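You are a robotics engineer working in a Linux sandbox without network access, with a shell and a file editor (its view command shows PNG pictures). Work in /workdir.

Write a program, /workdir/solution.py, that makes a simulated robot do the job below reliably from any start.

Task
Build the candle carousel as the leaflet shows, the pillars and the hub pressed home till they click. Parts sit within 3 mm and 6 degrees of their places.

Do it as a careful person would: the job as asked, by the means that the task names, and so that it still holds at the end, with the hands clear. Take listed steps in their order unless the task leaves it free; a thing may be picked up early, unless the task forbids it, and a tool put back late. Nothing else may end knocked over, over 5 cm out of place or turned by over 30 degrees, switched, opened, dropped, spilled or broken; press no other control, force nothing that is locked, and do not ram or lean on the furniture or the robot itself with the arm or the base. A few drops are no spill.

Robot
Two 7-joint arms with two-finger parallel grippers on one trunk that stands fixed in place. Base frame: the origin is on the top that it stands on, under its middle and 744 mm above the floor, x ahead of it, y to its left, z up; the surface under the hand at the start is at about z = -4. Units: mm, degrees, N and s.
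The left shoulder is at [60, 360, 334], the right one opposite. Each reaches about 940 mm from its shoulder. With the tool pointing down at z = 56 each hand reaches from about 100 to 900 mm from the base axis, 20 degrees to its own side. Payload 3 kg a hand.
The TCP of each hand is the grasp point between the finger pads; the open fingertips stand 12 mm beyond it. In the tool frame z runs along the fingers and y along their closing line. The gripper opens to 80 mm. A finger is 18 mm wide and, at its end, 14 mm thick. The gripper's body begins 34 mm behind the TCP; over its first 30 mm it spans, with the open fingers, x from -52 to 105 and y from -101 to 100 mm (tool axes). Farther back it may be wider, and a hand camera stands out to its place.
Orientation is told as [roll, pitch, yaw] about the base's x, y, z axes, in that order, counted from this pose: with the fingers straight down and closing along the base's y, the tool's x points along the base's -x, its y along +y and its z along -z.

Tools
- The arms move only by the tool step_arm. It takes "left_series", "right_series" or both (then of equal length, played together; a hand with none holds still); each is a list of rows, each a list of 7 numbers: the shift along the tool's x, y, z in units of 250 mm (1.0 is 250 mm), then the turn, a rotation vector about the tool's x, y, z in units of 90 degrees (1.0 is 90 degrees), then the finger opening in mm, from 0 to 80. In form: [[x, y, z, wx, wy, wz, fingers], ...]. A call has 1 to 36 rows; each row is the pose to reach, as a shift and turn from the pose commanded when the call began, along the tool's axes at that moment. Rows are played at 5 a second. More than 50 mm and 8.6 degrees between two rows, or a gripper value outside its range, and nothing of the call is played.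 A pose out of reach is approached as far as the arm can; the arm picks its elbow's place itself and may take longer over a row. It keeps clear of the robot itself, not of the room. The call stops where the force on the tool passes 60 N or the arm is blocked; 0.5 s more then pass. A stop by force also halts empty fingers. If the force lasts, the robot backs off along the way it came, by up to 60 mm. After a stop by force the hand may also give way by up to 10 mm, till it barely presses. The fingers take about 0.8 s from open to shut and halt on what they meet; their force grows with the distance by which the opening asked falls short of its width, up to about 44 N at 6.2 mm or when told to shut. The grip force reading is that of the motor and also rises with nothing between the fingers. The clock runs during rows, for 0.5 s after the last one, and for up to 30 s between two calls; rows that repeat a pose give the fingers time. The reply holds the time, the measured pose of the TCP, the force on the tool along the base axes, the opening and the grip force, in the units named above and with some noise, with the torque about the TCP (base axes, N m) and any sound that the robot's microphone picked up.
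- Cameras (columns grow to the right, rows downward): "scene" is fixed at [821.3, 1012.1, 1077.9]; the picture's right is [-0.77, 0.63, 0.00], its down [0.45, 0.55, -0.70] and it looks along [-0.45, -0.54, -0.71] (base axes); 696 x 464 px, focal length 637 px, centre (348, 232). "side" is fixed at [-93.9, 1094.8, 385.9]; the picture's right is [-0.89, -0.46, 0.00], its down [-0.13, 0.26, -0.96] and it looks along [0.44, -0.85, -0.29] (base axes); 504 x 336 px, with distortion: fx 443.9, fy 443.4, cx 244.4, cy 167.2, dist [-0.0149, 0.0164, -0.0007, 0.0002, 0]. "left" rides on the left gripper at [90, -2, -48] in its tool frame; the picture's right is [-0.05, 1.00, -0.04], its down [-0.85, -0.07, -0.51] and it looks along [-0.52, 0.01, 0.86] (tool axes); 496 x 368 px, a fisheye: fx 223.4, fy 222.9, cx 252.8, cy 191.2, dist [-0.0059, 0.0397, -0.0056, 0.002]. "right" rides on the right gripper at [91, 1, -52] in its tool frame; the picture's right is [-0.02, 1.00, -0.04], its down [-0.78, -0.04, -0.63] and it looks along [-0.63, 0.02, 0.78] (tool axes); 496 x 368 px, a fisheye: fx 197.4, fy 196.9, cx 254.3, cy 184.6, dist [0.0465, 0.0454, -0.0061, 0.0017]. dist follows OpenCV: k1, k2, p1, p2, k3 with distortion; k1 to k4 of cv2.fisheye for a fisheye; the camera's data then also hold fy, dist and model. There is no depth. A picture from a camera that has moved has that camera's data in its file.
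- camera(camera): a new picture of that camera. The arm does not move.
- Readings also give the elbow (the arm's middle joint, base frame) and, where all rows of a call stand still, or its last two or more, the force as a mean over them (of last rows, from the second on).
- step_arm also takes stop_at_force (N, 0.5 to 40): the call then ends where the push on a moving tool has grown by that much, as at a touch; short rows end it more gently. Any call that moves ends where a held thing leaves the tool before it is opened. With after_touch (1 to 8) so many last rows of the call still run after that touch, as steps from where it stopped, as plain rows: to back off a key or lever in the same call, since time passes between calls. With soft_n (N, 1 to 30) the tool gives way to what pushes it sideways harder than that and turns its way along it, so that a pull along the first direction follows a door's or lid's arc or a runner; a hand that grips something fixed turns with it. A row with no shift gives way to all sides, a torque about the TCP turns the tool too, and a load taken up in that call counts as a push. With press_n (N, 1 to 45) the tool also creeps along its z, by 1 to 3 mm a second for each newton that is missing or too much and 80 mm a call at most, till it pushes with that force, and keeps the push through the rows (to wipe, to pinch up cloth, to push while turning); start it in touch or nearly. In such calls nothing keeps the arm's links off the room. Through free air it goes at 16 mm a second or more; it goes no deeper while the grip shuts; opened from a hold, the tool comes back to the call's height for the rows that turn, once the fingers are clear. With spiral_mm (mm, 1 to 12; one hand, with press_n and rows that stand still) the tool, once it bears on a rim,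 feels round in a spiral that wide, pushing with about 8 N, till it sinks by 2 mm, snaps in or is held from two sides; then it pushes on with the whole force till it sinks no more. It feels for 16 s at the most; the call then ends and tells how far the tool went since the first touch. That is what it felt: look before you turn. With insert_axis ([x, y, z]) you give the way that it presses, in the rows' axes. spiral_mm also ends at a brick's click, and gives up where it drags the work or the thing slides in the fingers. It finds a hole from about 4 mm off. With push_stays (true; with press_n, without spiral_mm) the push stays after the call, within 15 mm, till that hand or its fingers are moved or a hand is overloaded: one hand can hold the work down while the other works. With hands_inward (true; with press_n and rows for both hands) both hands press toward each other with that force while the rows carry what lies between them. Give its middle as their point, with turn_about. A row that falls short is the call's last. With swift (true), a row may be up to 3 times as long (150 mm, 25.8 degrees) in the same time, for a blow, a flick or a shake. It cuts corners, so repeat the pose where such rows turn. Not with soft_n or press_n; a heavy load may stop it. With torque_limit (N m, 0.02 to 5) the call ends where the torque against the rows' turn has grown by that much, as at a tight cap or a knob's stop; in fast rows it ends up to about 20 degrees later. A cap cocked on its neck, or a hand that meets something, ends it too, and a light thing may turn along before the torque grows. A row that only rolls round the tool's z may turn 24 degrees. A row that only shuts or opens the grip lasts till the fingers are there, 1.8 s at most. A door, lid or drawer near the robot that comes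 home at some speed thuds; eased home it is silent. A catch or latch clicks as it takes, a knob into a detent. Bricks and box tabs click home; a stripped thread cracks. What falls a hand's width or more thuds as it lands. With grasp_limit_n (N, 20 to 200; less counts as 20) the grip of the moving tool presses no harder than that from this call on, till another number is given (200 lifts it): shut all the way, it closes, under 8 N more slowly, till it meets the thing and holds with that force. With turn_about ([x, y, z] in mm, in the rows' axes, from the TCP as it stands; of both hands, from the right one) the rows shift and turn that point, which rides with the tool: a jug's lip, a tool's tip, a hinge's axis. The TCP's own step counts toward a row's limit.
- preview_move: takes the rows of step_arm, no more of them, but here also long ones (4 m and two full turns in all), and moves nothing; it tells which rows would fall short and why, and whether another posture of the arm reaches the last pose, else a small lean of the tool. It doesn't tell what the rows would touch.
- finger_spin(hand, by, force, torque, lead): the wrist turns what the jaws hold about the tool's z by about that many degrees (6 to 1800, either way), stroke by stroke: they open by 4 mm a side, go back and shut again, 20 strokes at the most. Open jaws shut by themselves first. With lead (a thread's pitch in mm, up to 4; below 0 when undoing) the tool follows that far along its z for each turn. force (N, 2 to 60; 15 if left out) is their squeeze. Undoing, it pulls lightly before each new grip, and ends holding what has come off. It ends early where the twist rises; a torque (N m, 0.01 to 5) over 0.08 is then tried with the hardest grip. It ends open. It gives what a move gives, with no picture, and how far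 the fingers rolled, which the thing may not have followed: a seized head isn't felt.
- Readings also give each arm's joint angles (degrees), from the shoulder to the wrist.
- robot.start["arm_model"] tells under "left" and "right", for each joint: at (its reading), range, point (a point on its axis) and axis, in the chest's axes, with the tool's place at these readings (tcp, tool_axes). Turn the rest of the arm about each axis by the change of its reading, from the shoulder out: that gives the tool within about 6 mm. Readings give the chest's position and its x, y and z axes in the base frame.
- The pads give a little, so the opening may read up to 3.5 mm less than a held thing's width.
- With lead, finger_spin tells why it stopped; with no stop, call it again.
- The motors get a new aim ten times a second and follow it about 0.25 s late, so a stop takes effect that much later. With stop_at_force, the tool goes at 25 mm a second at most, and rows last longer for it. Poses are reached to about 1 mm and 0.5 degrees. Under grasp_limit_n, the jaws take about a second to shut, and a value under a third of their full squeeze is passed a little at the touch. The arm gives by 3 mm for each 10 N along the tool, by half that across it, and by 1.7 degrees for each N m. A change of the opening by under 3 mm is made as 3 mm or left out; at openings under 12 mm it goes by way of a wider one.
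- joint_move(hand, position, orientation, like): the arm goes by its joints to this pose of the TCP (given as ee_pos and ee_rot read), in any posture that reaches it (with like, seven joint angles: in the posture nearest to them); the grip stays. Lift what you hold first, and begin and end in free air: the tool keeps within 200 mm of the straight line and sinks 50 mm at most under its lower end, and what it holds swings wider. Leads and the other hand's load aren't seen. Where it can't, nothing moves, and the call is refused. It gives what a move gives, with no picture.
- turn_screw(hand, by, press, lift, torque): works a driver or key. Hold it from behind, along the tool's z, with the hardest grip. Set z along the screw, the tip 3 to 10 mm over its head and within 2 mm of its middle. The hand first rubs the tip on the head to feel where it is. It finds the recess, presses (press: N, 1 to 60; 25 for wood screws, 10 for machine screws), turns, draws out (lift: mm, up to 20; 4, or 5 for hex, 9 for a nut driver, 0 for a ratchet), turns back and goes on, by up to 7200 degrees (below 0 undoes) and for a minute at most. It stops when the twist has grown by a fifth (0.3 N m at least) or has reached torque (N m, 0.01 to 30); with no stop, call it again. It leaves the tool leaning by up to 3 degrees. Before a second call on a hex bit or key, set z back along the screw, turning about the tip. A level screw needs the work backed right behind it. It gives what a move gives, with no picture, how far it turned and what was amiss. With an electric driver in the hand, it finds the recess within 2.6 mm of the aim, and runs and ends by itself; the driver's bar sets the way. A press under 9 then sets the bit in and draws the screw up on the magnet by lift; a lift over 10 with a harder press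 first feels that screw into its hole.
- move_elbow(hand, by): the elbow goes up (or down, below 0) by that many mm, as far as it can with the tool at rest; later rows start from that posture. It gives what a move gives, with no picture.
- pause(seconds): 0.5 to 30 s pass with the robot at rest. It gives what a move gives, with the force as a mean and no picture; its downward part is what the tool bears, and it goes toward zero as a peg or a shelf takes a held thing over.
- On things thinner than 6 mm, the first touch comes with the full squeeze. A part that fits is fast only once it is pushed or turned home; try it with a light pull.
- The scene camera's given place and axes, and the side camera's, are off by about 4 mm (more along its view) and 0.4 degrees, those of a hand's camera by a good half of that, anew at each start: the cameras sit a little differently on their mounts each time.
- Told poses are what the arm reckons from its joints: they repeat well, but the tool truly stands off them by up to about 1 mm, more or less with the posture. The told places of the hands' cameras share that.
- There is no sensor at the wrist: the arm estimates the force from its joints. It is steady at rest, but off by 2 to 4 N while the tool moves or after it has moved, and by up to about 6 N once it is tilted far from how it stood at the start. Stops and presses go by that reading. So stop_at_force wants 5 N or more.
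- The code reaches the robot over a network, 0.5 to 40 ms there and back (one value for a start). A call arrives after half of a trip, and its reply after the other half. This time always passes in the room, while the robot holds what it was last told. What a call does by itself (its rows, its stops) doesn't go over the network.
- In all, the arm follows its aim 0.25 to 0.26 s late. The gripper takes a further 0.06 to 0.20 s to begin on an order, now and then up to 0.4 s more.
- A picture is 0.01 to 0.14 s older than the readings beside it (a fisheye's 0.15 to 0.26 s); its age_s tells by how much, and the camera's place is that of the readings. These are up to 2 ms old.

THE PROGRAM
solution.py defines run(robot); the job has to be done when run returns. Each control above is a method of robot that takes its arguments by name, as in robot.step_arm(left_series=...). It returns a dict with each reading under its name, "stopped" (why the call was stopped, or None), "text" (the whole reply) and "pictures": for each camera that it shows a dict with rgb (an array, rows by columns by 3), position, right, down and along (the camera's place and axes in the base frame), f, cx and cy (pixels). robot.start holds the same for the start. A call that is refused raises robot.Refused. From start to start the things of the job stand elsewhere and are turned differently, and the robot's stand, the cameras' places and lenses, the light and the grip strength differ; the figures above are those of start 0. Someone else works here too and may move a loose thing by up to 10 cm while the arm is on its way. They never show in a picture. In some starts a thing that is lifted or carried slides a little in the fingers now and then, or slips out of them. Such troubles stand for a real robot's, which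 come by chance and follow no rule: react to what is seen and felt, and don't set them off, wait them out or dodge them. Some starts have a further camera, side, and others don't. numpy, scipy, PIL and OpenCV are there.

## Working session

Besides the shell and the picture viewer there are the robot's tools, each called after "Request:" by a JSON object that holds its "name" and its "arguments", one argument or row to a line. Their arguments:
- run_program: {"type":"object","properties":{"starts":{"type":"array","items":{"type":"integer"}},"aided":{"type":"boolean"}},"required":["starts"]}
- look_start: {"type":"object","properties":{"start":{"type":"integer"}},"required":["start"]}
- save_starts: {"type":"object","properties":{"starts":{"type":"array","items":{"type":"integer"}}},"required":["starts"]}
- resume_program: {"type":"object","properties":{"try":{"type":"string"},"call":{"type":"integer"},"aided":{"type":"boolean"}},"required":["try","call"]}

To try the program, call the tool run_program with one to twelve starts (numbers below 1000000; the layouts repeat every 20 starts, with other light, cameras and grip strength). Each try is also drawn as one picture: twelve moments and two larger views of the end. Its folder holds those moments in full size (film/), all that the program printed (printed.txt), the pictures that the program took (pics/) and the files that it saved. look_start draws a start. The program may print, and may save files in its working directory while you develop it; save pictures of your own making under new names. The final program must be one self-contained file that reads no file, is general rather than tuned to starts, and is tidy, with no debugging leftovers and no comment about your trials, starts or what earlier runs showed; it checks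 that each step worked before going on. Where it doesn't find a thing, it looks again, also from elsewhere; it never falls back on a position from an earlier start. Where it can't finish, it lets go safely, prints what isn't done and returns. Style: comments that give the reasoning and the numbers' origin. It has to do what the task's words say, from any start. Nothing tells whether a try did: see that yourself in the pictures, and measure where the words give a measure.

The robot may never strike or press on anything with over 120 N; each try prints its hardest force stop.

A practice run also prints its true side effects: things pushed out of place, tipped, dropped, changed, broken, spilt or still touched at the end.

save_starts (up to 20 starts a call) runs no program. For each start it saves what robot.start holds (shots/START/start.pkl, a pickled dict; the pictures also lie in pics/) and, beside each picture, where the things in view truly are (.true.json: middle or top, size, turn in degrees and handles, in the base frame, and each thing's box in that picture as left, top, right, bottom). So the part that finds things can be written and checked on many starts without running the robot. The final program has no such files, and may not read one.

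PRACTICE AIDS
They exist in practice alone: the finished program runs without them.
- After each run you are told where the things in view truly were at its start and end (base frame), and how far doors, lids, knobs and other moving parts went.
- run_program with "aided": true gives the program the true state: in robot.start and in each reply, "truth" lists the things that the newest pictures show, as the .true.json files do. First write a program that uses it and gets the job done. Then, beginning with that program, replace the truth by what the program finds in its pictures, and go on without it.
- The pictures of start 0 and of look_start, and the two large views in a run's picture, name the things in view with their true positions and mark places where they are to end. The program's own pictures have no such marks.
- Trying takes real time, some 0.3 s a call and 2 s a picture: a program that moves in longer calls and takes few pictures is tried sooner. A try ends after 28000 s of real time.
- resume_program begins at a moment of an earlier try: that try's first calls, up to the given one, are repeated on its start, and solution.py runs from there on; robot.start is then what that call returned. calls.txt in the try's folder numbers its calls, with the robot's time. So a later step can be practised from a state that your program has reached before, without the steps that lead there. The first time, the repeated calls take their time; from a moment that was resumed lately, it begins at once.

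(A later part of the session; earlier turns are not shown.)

```bash
cd /workdir && grep -v "^{" runs/003_start0/printed.txt | head -40; ls runs/003_start0/pics/*.png; cat > dev/sheet.py <<'EOF'
import sys
from PIL import Image, ImageDraw
def sheet(files,out,cols=3,scale=1.0,rot=False):
    ims=[Image.open(f).convert('RGB') for f in files]
    w,h=int(ims[0].width*scale),int(ims[0].height*scale)
    W=Image.new('RGB',(w*cols,h*((len(ims)+cols-1)//cols)))
    for i,(f,m) in enumerate(zip(files,ims)):
        if rot: m=m.rotate(180)
        m=m.resize((w,h),Image.LANCZOS); ImageDraw.Draw(m).text((3,3),f.split('/')[-1],fill=(255,255,0))
        W.paste(m,((i%cols)*w,(i//cols)*h))
    W.save(out)
if __name__=='__main__':
    a=sys.argv[1:]; sheet(a[4:],a[0],int(a[1]),float(a[2]),a[3]=='1')
EOF
F=($(ls runs/003_start0/pics/*.png | grep -v 000_)); python3 dev/sheet.py v/a.png 2 2 1 ${F[@]:0:4};  python3 dev/sheet.py v/b.png 2 2 1 ${F[@]:4:4}; python3 dev/sheet.py v/c.png 2 2 1 ${F[@]:8:4}; python3 dev/sheet.py v/d.png 2 2 1 ${F[@]:12:4}; python3 dev/sheet.py v/e.png 2 2 1 ${F[@]:16:3} ${F[20]}
```

```text
['Refused', 'start']
left [685.1 315.9 261.2] [684.6 315.6 261.9] [17.1, 9.5, -12.2, 129.4, 11.7, 11.8, -11.1]
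left [674.8 212.4 261.2] [674.7 212.2 262. ] [30.9, 10.6, -17.6, 128.2, -4.9, 12.1, 13.1]
left [665.8 121.3 261.2] [666.1 121.5 262.2] [40.7, 13.7, -19.9, 123.4, -13.7, 15.4, 29.0]
left [656.4  26.1 261.2] [655.9  25.8 262. ] [51.2, 19.2, -22.6, 115.2, -15.1, 20.5, 38.8]
left [613.2  29.8 187.3] [612.9  29.6 187.9] [56.9, 22.4, -27.2, 124.4, -21.3, 9.2, 48.2]
left [622.6 125.1 187.3] [622.1 125.4 188.1] [46.2, 17.3, -25.5, 132.6, -21.1, 3.2, 38.5]
left [631.6 216.1 187.3] [631.8 216.3 188.3] [27.5, 14.0, -15.4, 137.3, -16.7, -0.6, 24.3]
left [641.9 319.6 187.3] [642.  319.6 188.1] [-7.2, 13.1, 9.6, 139.0, -7.5, -1.9, 3.2]
left [601.1 302.3 121. ] [601.5 302.4 121.4] [8.0, 19.4, -3.5, 145.1, -7.0, -14.6, 6.5]
left [590.8 198.8 121. ] [590.9 198.1 121.6] [38.2, 21.5, -17.6, 142.7, 10.1, -12.2, 7.0]
left [576.5  53.9 121. ] [576.8  53.6 122.5] [71.6, 30.8, -35.1, 132.0, 22.0, -2.4, 16.3]
clock: 27.6
left_ee_pos: [576.8, 53.6, 122.5]
left_ee_rot: [-0.1, -29.9, -5.7]
left_wrist_force: [-2.2, 1.9, 0.3]
left_ft_torque: [-0.29, -0.26, -0.05]
left_gripper_width: 80.0
left_gripper_force: 0.0
left_joint angles: [71.6, 30.8, -35.1, 132.0, 22.0, -2.4, 16.3]
left_elbow: [174.3, 165.9, 571.2]
right_ee_pos: [299.8, -299.7, 330.0]
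right_ee_rot: [-0.1, 0.0, 0.0]
right_wrist_force: [0.2, -0.3, -0.6]
right_ft_torque: [0.01, 0.05, -0.1]
right_gripper_width: 80.0
right_gripper_force: 0.0
right_joint angles: [23.2, -60.5, -8.1, 165.9, -7.3, 74.6, 21.2]
right_elbow: [-151.0, -463.1, 561.1]
left joints allow a turn about the tool's z of: [300.0, -140.0]
chest position: [-0.1, -0.1, 334.1]
chest axes: [[1.0, 0.0, 0.0], [0.0, 1.0, 0.0], [0.0, 0.0, 1.0]]
dict_keys(['stopped', 'text', 'clock', 'left_ee_pos', 'left_ee_rot', 'left_wrist_force', 'left_ft_torque', 'left_gripper_width', 'left_gripper_force', 'left_joint angles', 'left_elbow', 'right_ee_pos', 'right_ee_rot', 'right_wrist_force', 'right_ft_torque', 'right_gripper_width', 'right_gripper_force', 'right_joint angles', 'right_elbow', "left joints allow a turn about the tool's z of", 'chest position', 'chest axes', 'truth', 'pictures']) dict_keys([])
left [429.5 183.  122.2] [429.7 182.1 122.6] [130.2, -25.9, -109.8, 140.7, -21.4, 51.8, 38.9]
left [350. 183.  80.] [349.9 182.6  80.6] [134.5, -8.3, -111.9, 164.9, -33.1, 13.9, 54.7]
left [330. 418. 100.] [330.5 339.  166.8] [50.5, -53.0, -63.5, 173.6, -59.2, 56.0, 43.3]
right [483.5 -66.   62.2] [483.2 -66.1  62. ] [32.4, 28.8, -0.3, 120.2, 14.4, 49.2, 20.6]
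right [430. -66.  60.] [429.9 -65.7  60.6] [44.2, 19.6, -4.8, 141.7, 5.4, 18.8, 34.7]
right [ 342.5 -115.    52.2] [ 342.1 -114.6   52.2] [33.7, 14.6, 4.4, 148.8, 20.2, 33.9, 19.6]
right [ 305. -115.   50.] [ 304.7 -114.9   50.1] [50.1, 10.2, -3.7, 164.0, 4.6, 5.6, 41.8]
runs/003_start0/pics/000_left.png
runs/003_start0/pics/000_right.png
runs/003_start0/pics/000_scene.png
runs/003_start0/pics/000_side.png
runs/003_start0/pics/006_left.png
runs/003_start0/pics/009_left.png
runs/003_start0/pics/013_left.png
runs/003_start0/pics/016_left.png
runs/003_start0/pics/019_left.png
runs/003_start0/pics/023_left.png
runs/003_start0/pics/026_left.png
runs/003_start0/pics/030_left.png
runs/003_start0/pics/033_left.png
runs/003_start0/pics/036_left.png
runs/003_start0/pics/040_left.png
runs/003_start0/pics/045_left.png
runs/003_start0/pics/048_left.png
runs/003_start0/pics/053_left.png
runs/003_start0/pics/059_right.png
runs/003_start0/pics/062_right.png
runs/003_start0/pics/066_right.png
runs/003_start0/pics/069_right.png
runs/003_start0/pics/073_right.png
runs/003_start0/pics/076_right.png
runs/003_start0/pics/080_right.png
```

View /workdir/v/a.png

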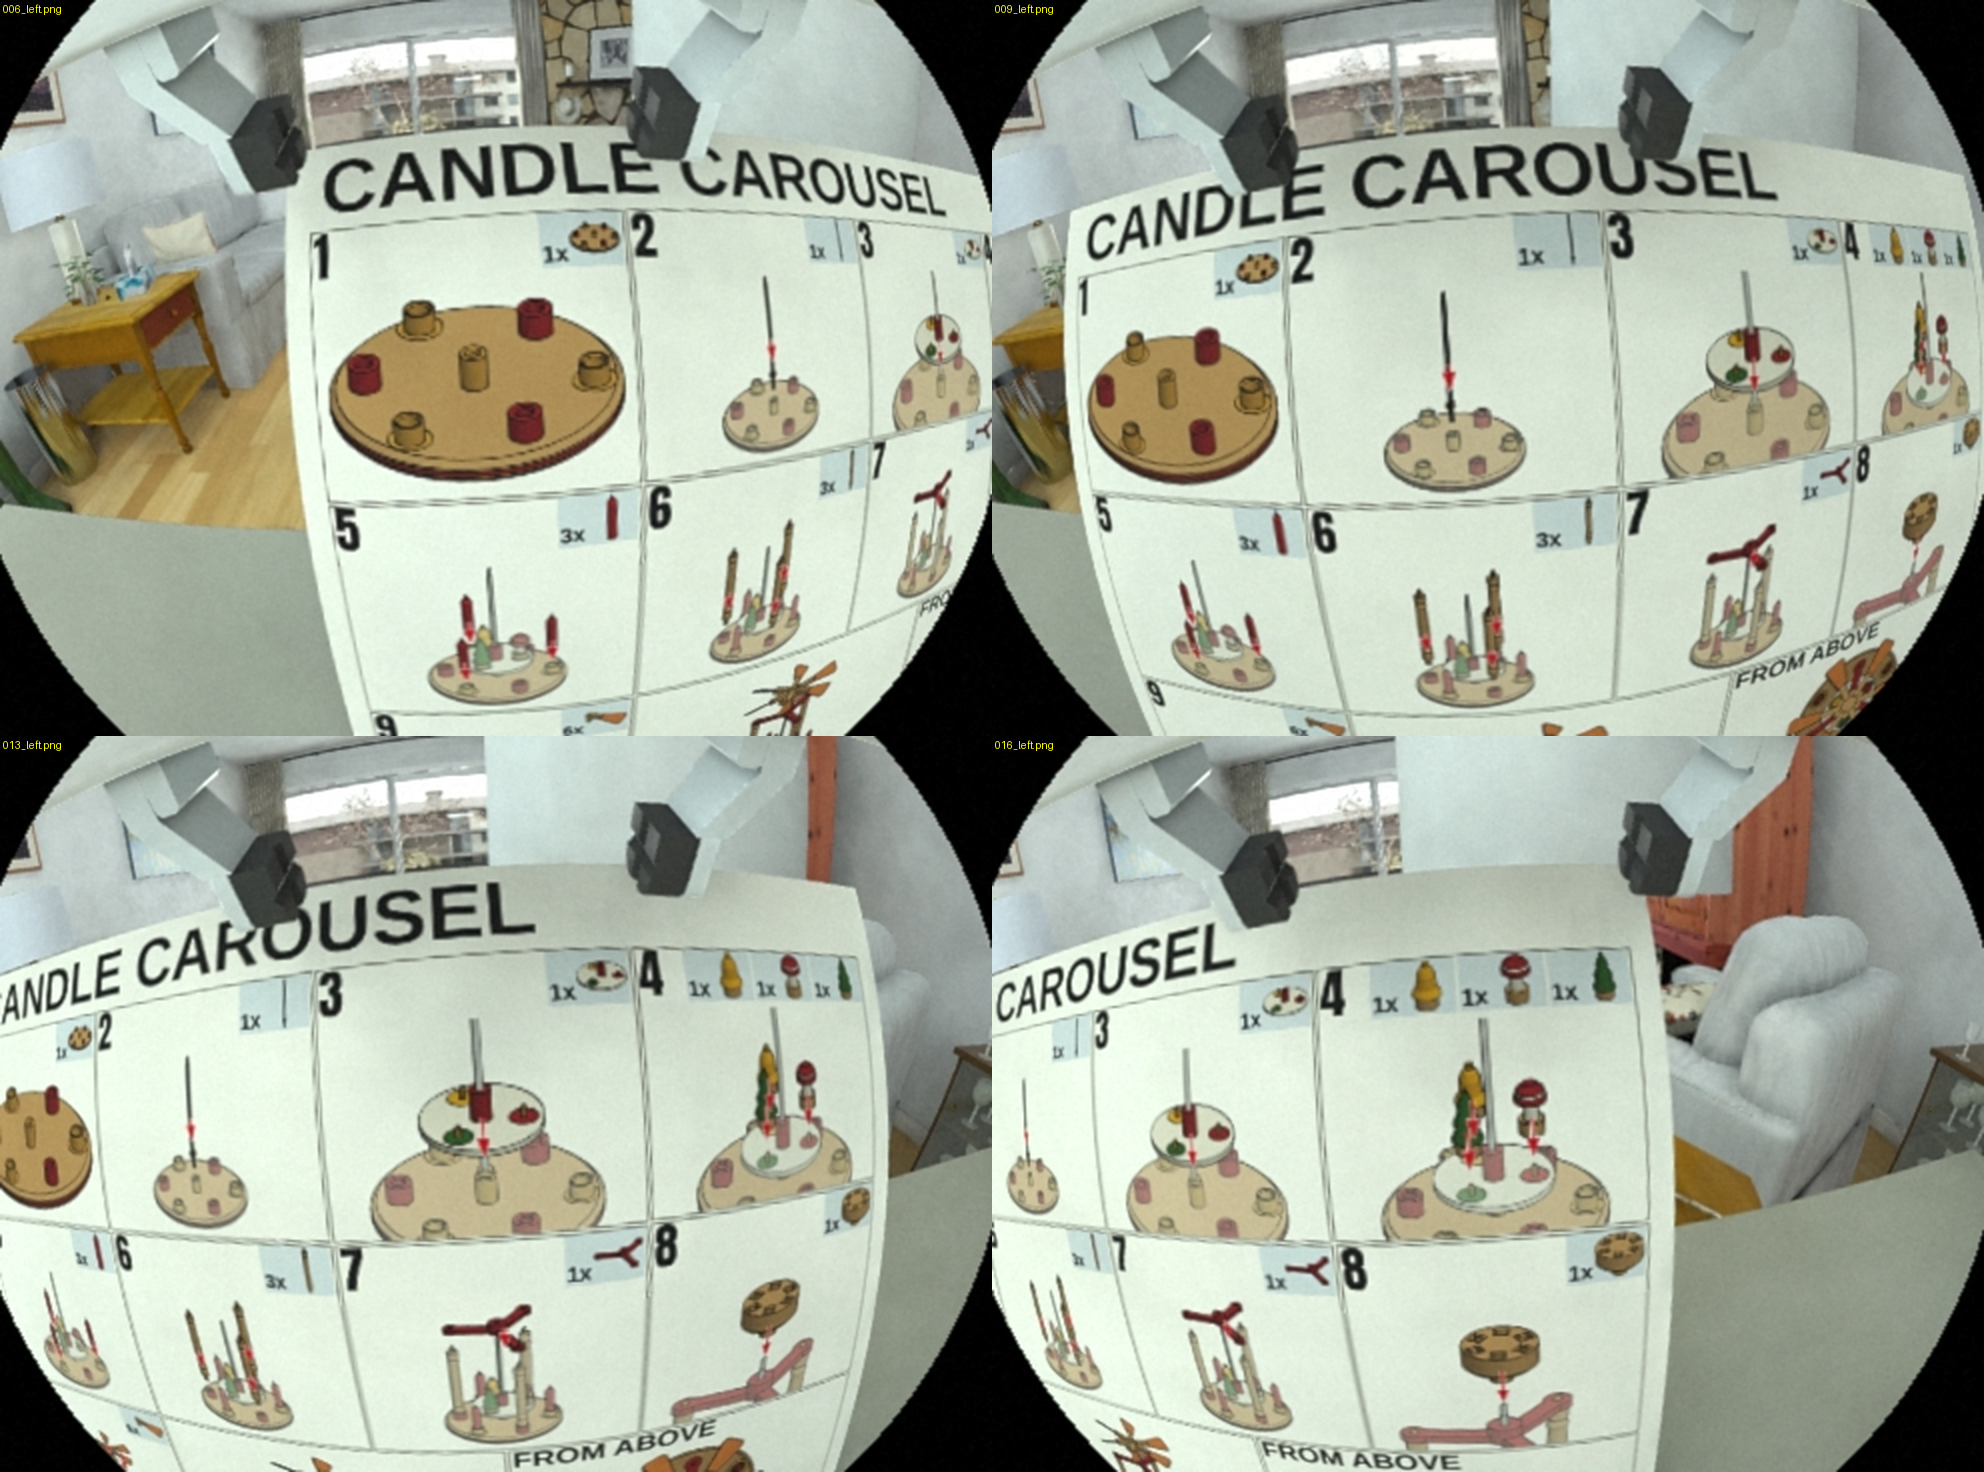

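View /workdir/v/b.png

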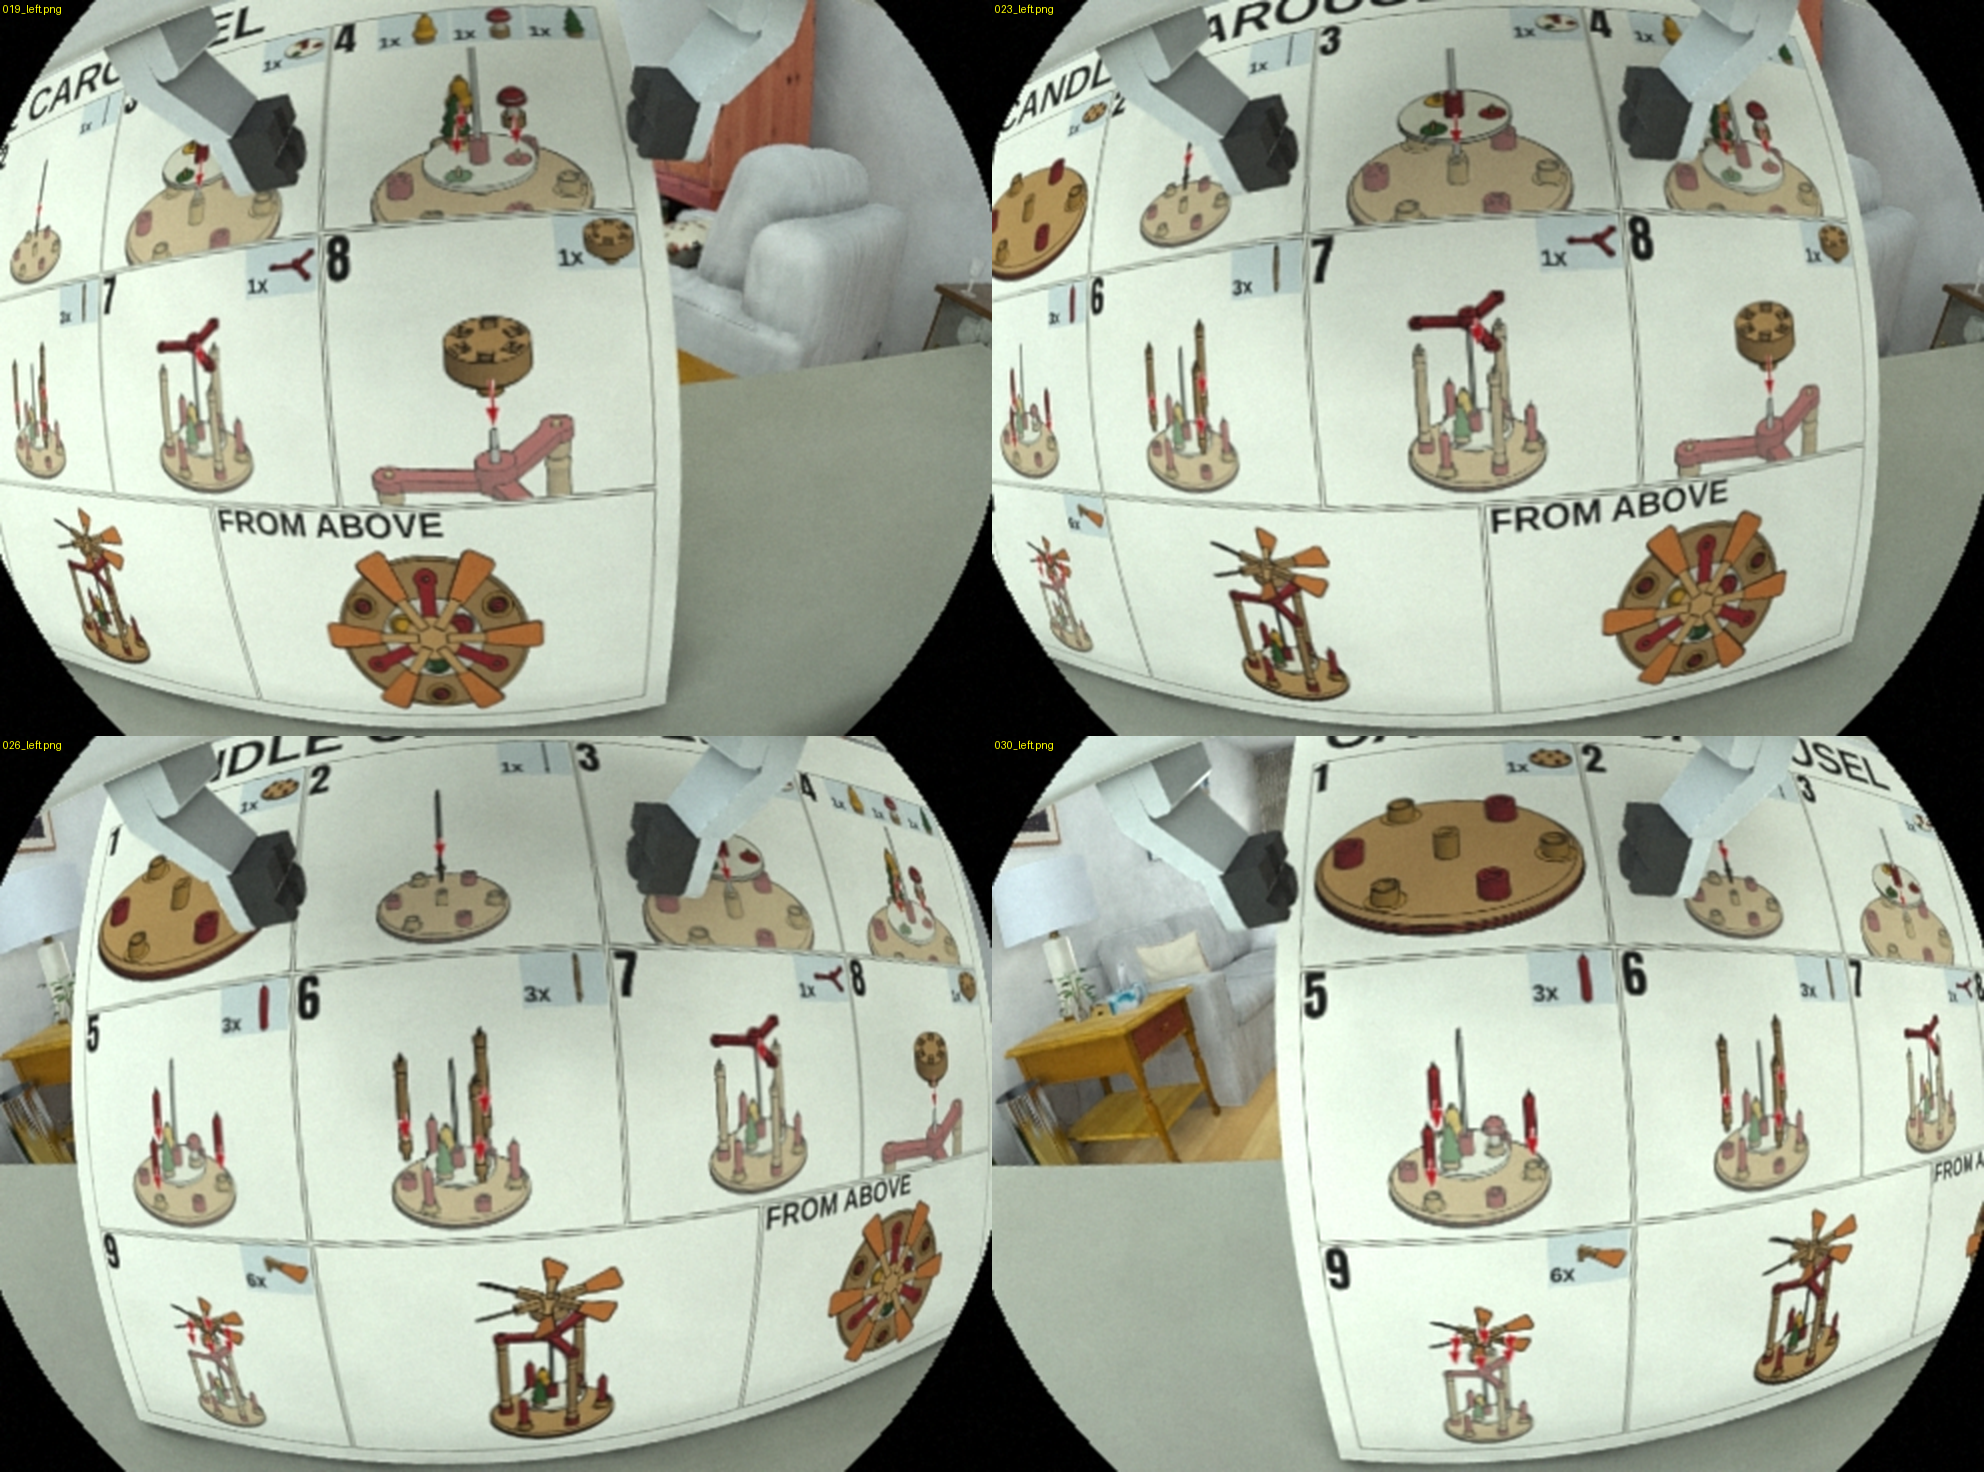

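View /workdir/v/c.png

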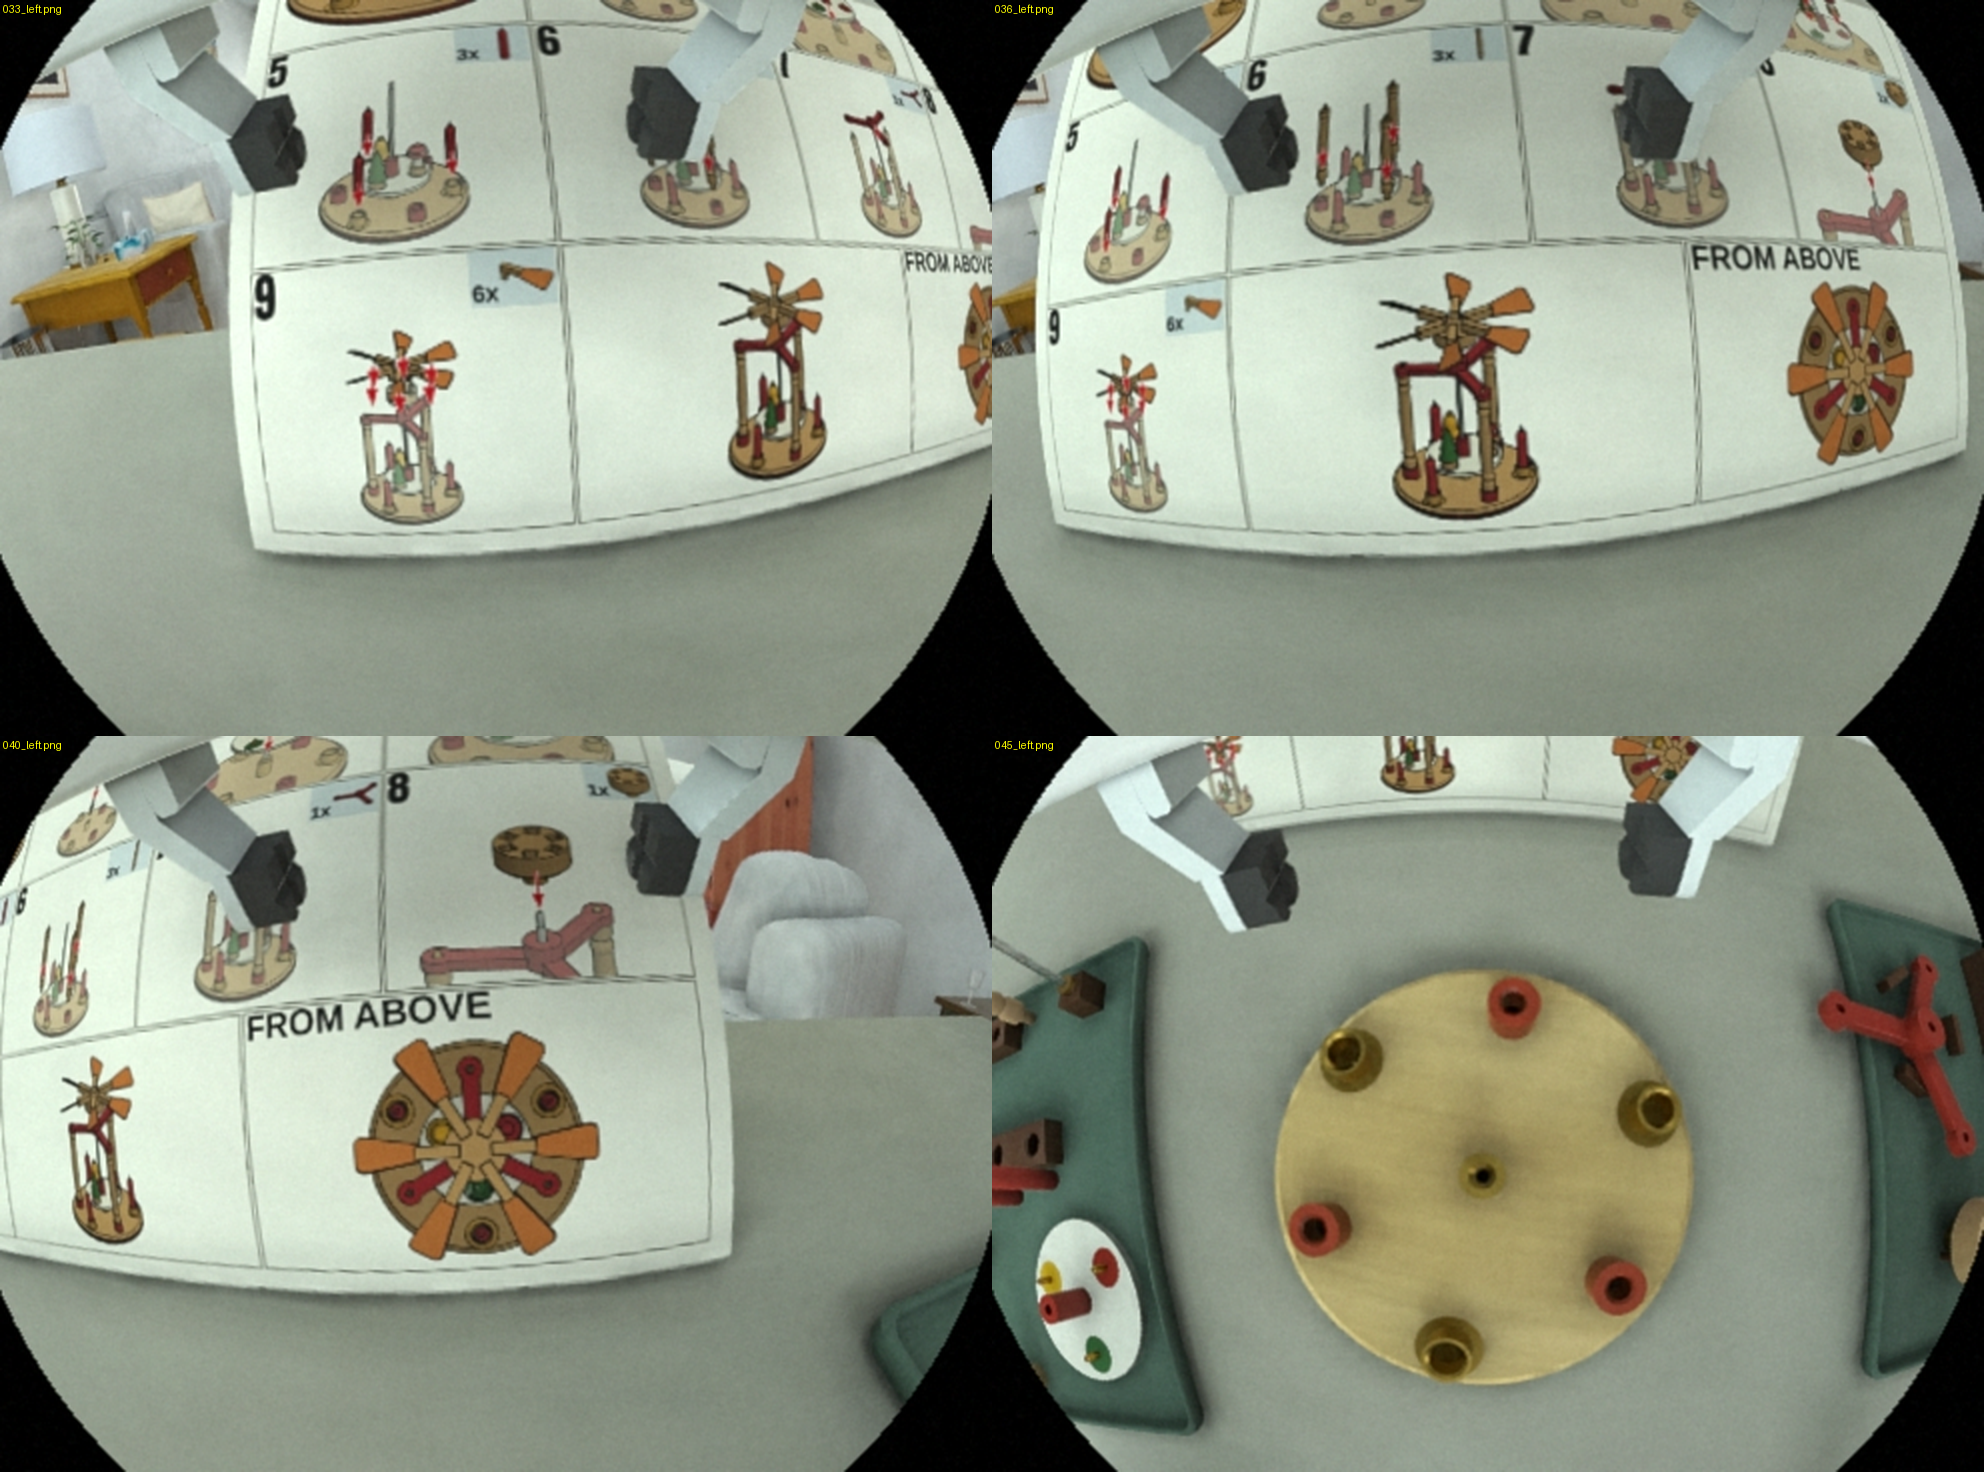

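View /workdir/v/d.png

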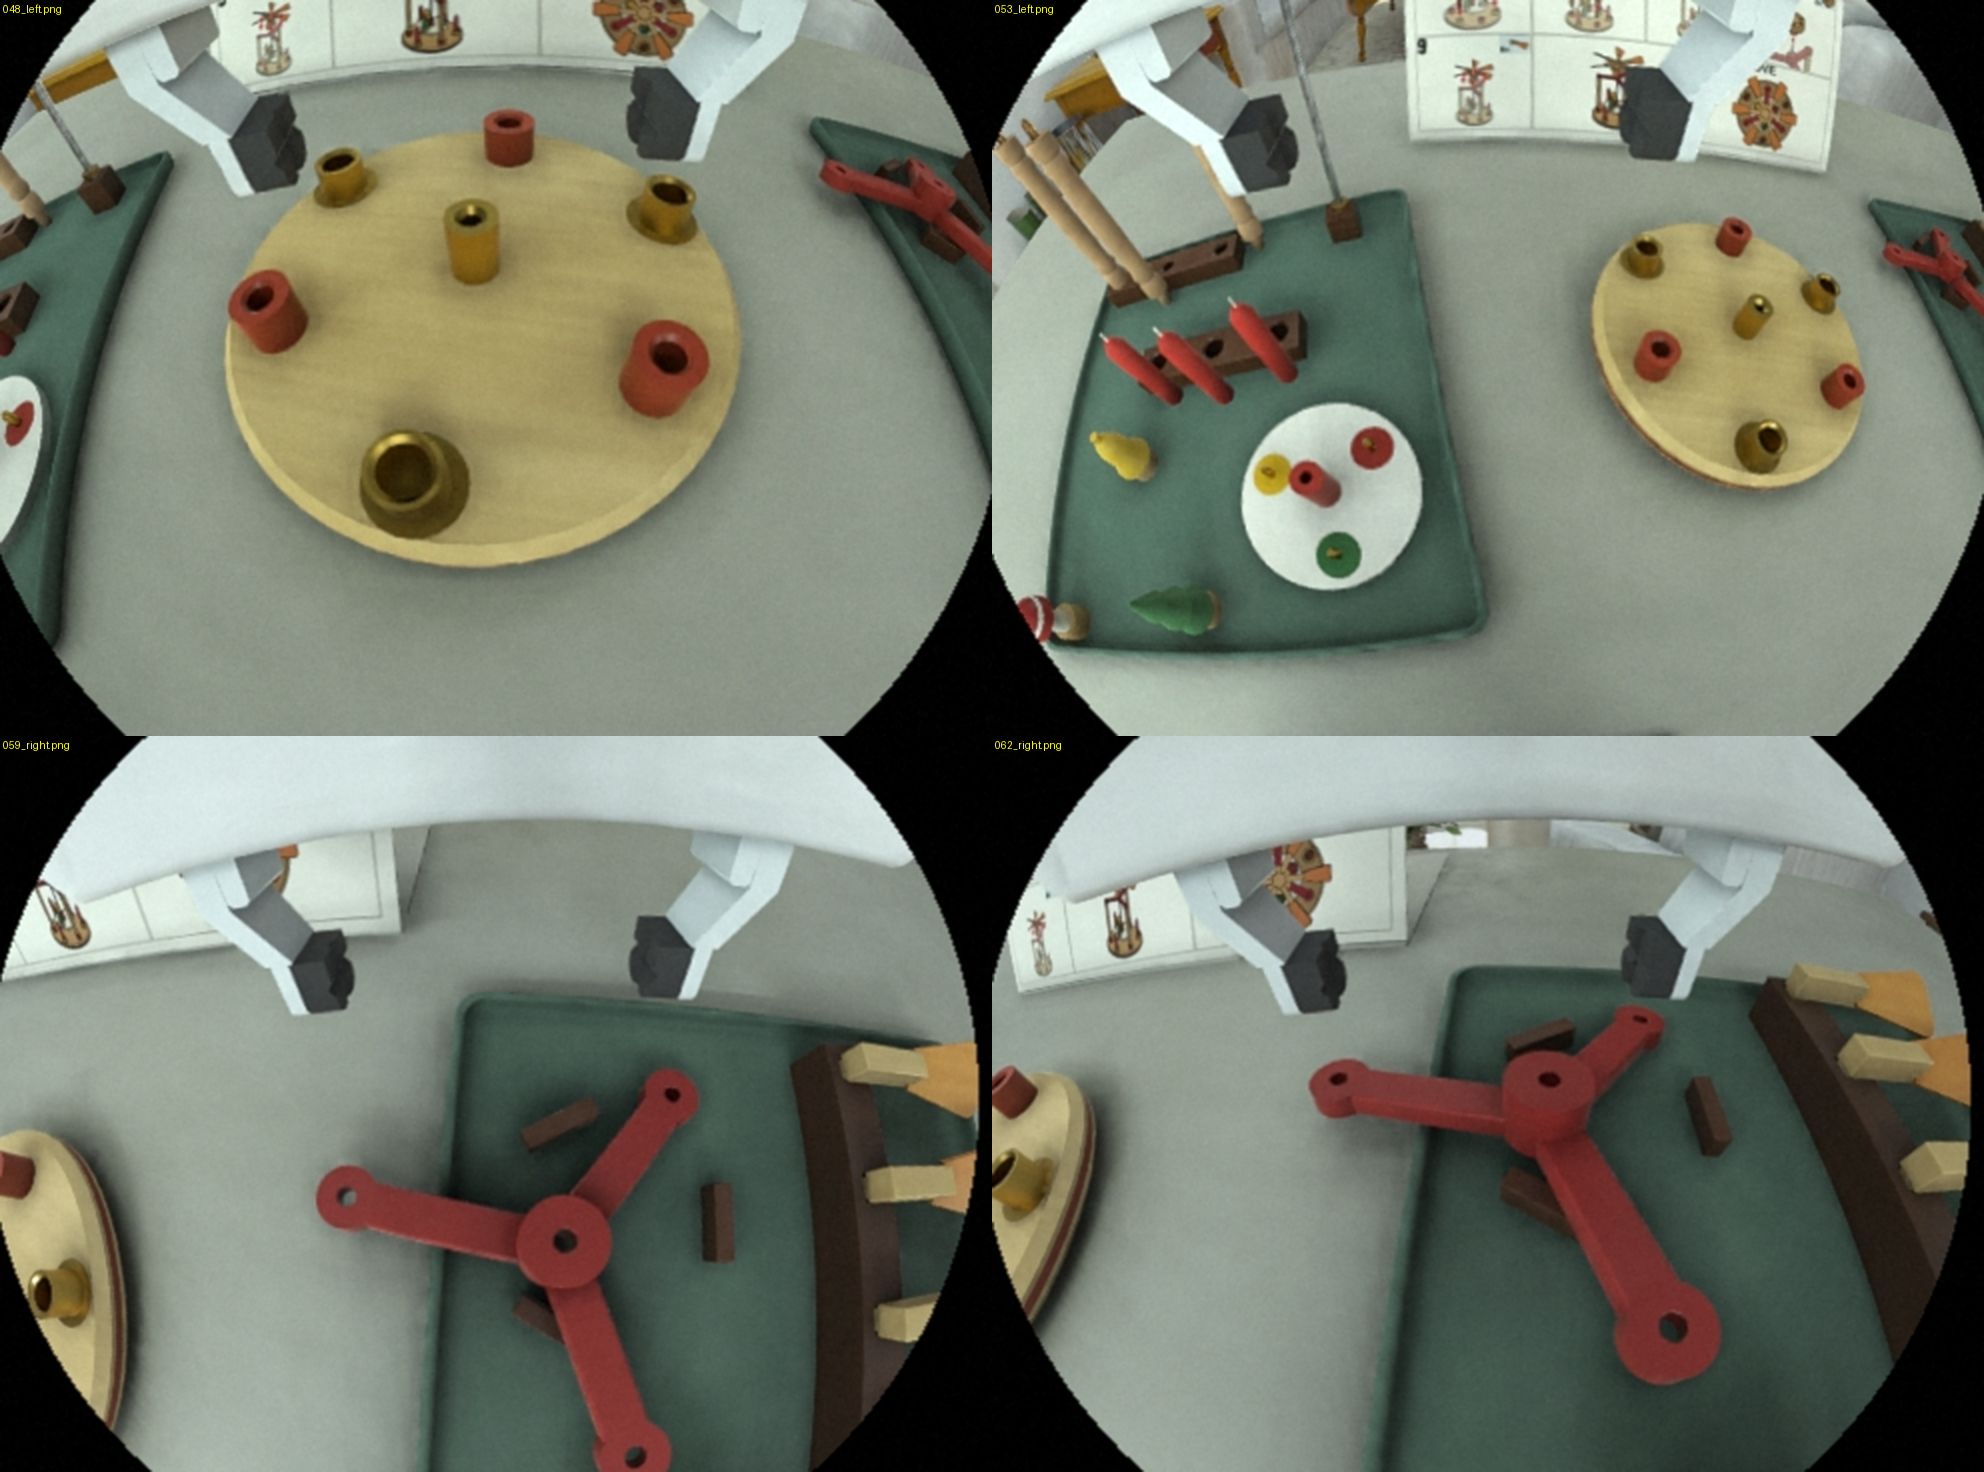

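View /workdir/v/e.png

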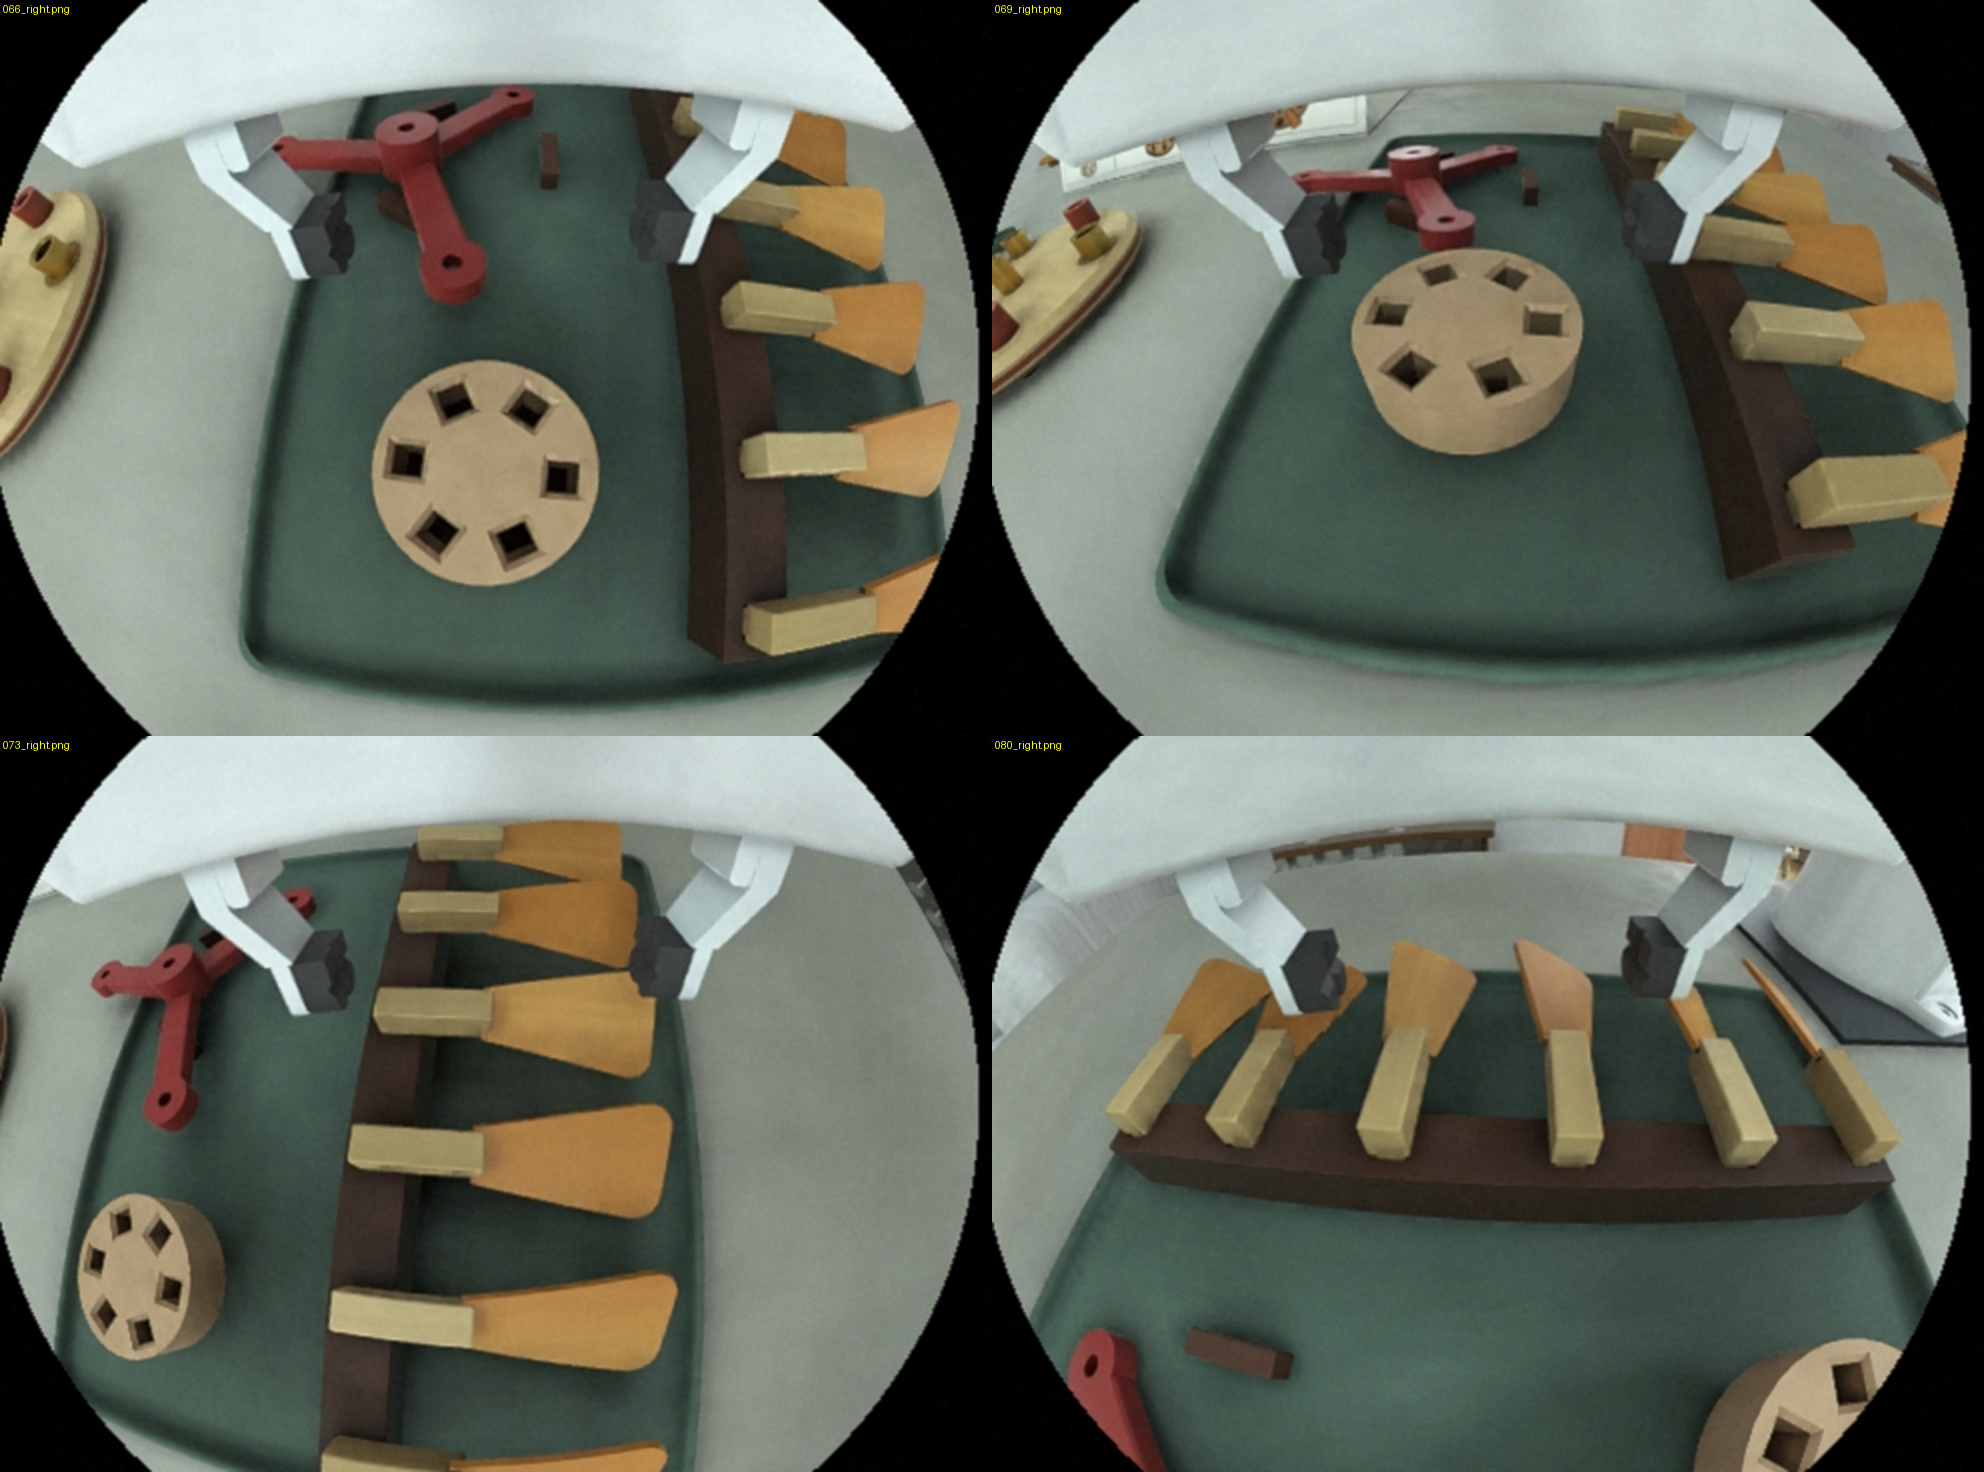

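```bash
cd /workdir
cat dev/x_lib.py - > solution.py <<'EOF'
def run(robot):
    L=Arm(robot,'left'); R=Arm(robot,'right')
    CAM=A(90,0,-50)
    log=[]
    def shot(tag):
        p=L.pic(); o=robot.pause(seconds=0.5); R.take(o); print(tag,R.mp,o['right_ee_rot'],o['left_ee_pos'],o['left_ee_rot'],L.p)
        log.append((tag,p,R.mp,R.mR,R.w))
    R.go(A(400,-150,400))
    L.go(A(400,250,400),rpy(0,0,-90))
    # camera underneath so that the fingers are out of the way
    Rl=rpy(0,-75,-90)
    L.go(A(400,120,400)-Rl@CAM,Rl)
    shot('side')
    R.go(A(400,-150,330)); shot('side2')
    R.go(A(460,-150,360)); shot('side3')
    R.go(A(340,-150,360)); shot('side4')
    R.go(A(400,-150,480)); shot('side5')
    R.go(A(400,-150,400),rpy(0,0,90)); shot('front')
    R.go(A(400,-60,380)); shot('front2')
    R.go(A(400,0,440)); shot('front3')
    R.go(A(400,30,430)); shot('front4')
    R.go(g=20); shot('front5')
    R.go(g=0); shot('front6')
    R.go(A(400,0,440),rpy(0,0,45),g=80); shot('diag')
    R.go(A(400,-150,400),rpy(0,0,0))
    R.go(A(400,-150,400),rpy(0,0,-80)); shot('back')
    R.go(A(400,-100,460)); shot('back2')
    for g in (80,60,40,20,10,0):
        R.go(g=g); robot.pause(seconds=1); p=R.pic(); log.append((f'own{g}',p,R.mp,R.mR,R.w))
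    pickle.dump(log,open('log.pkl','wb'))
EOF
```

```text
(no output)
```

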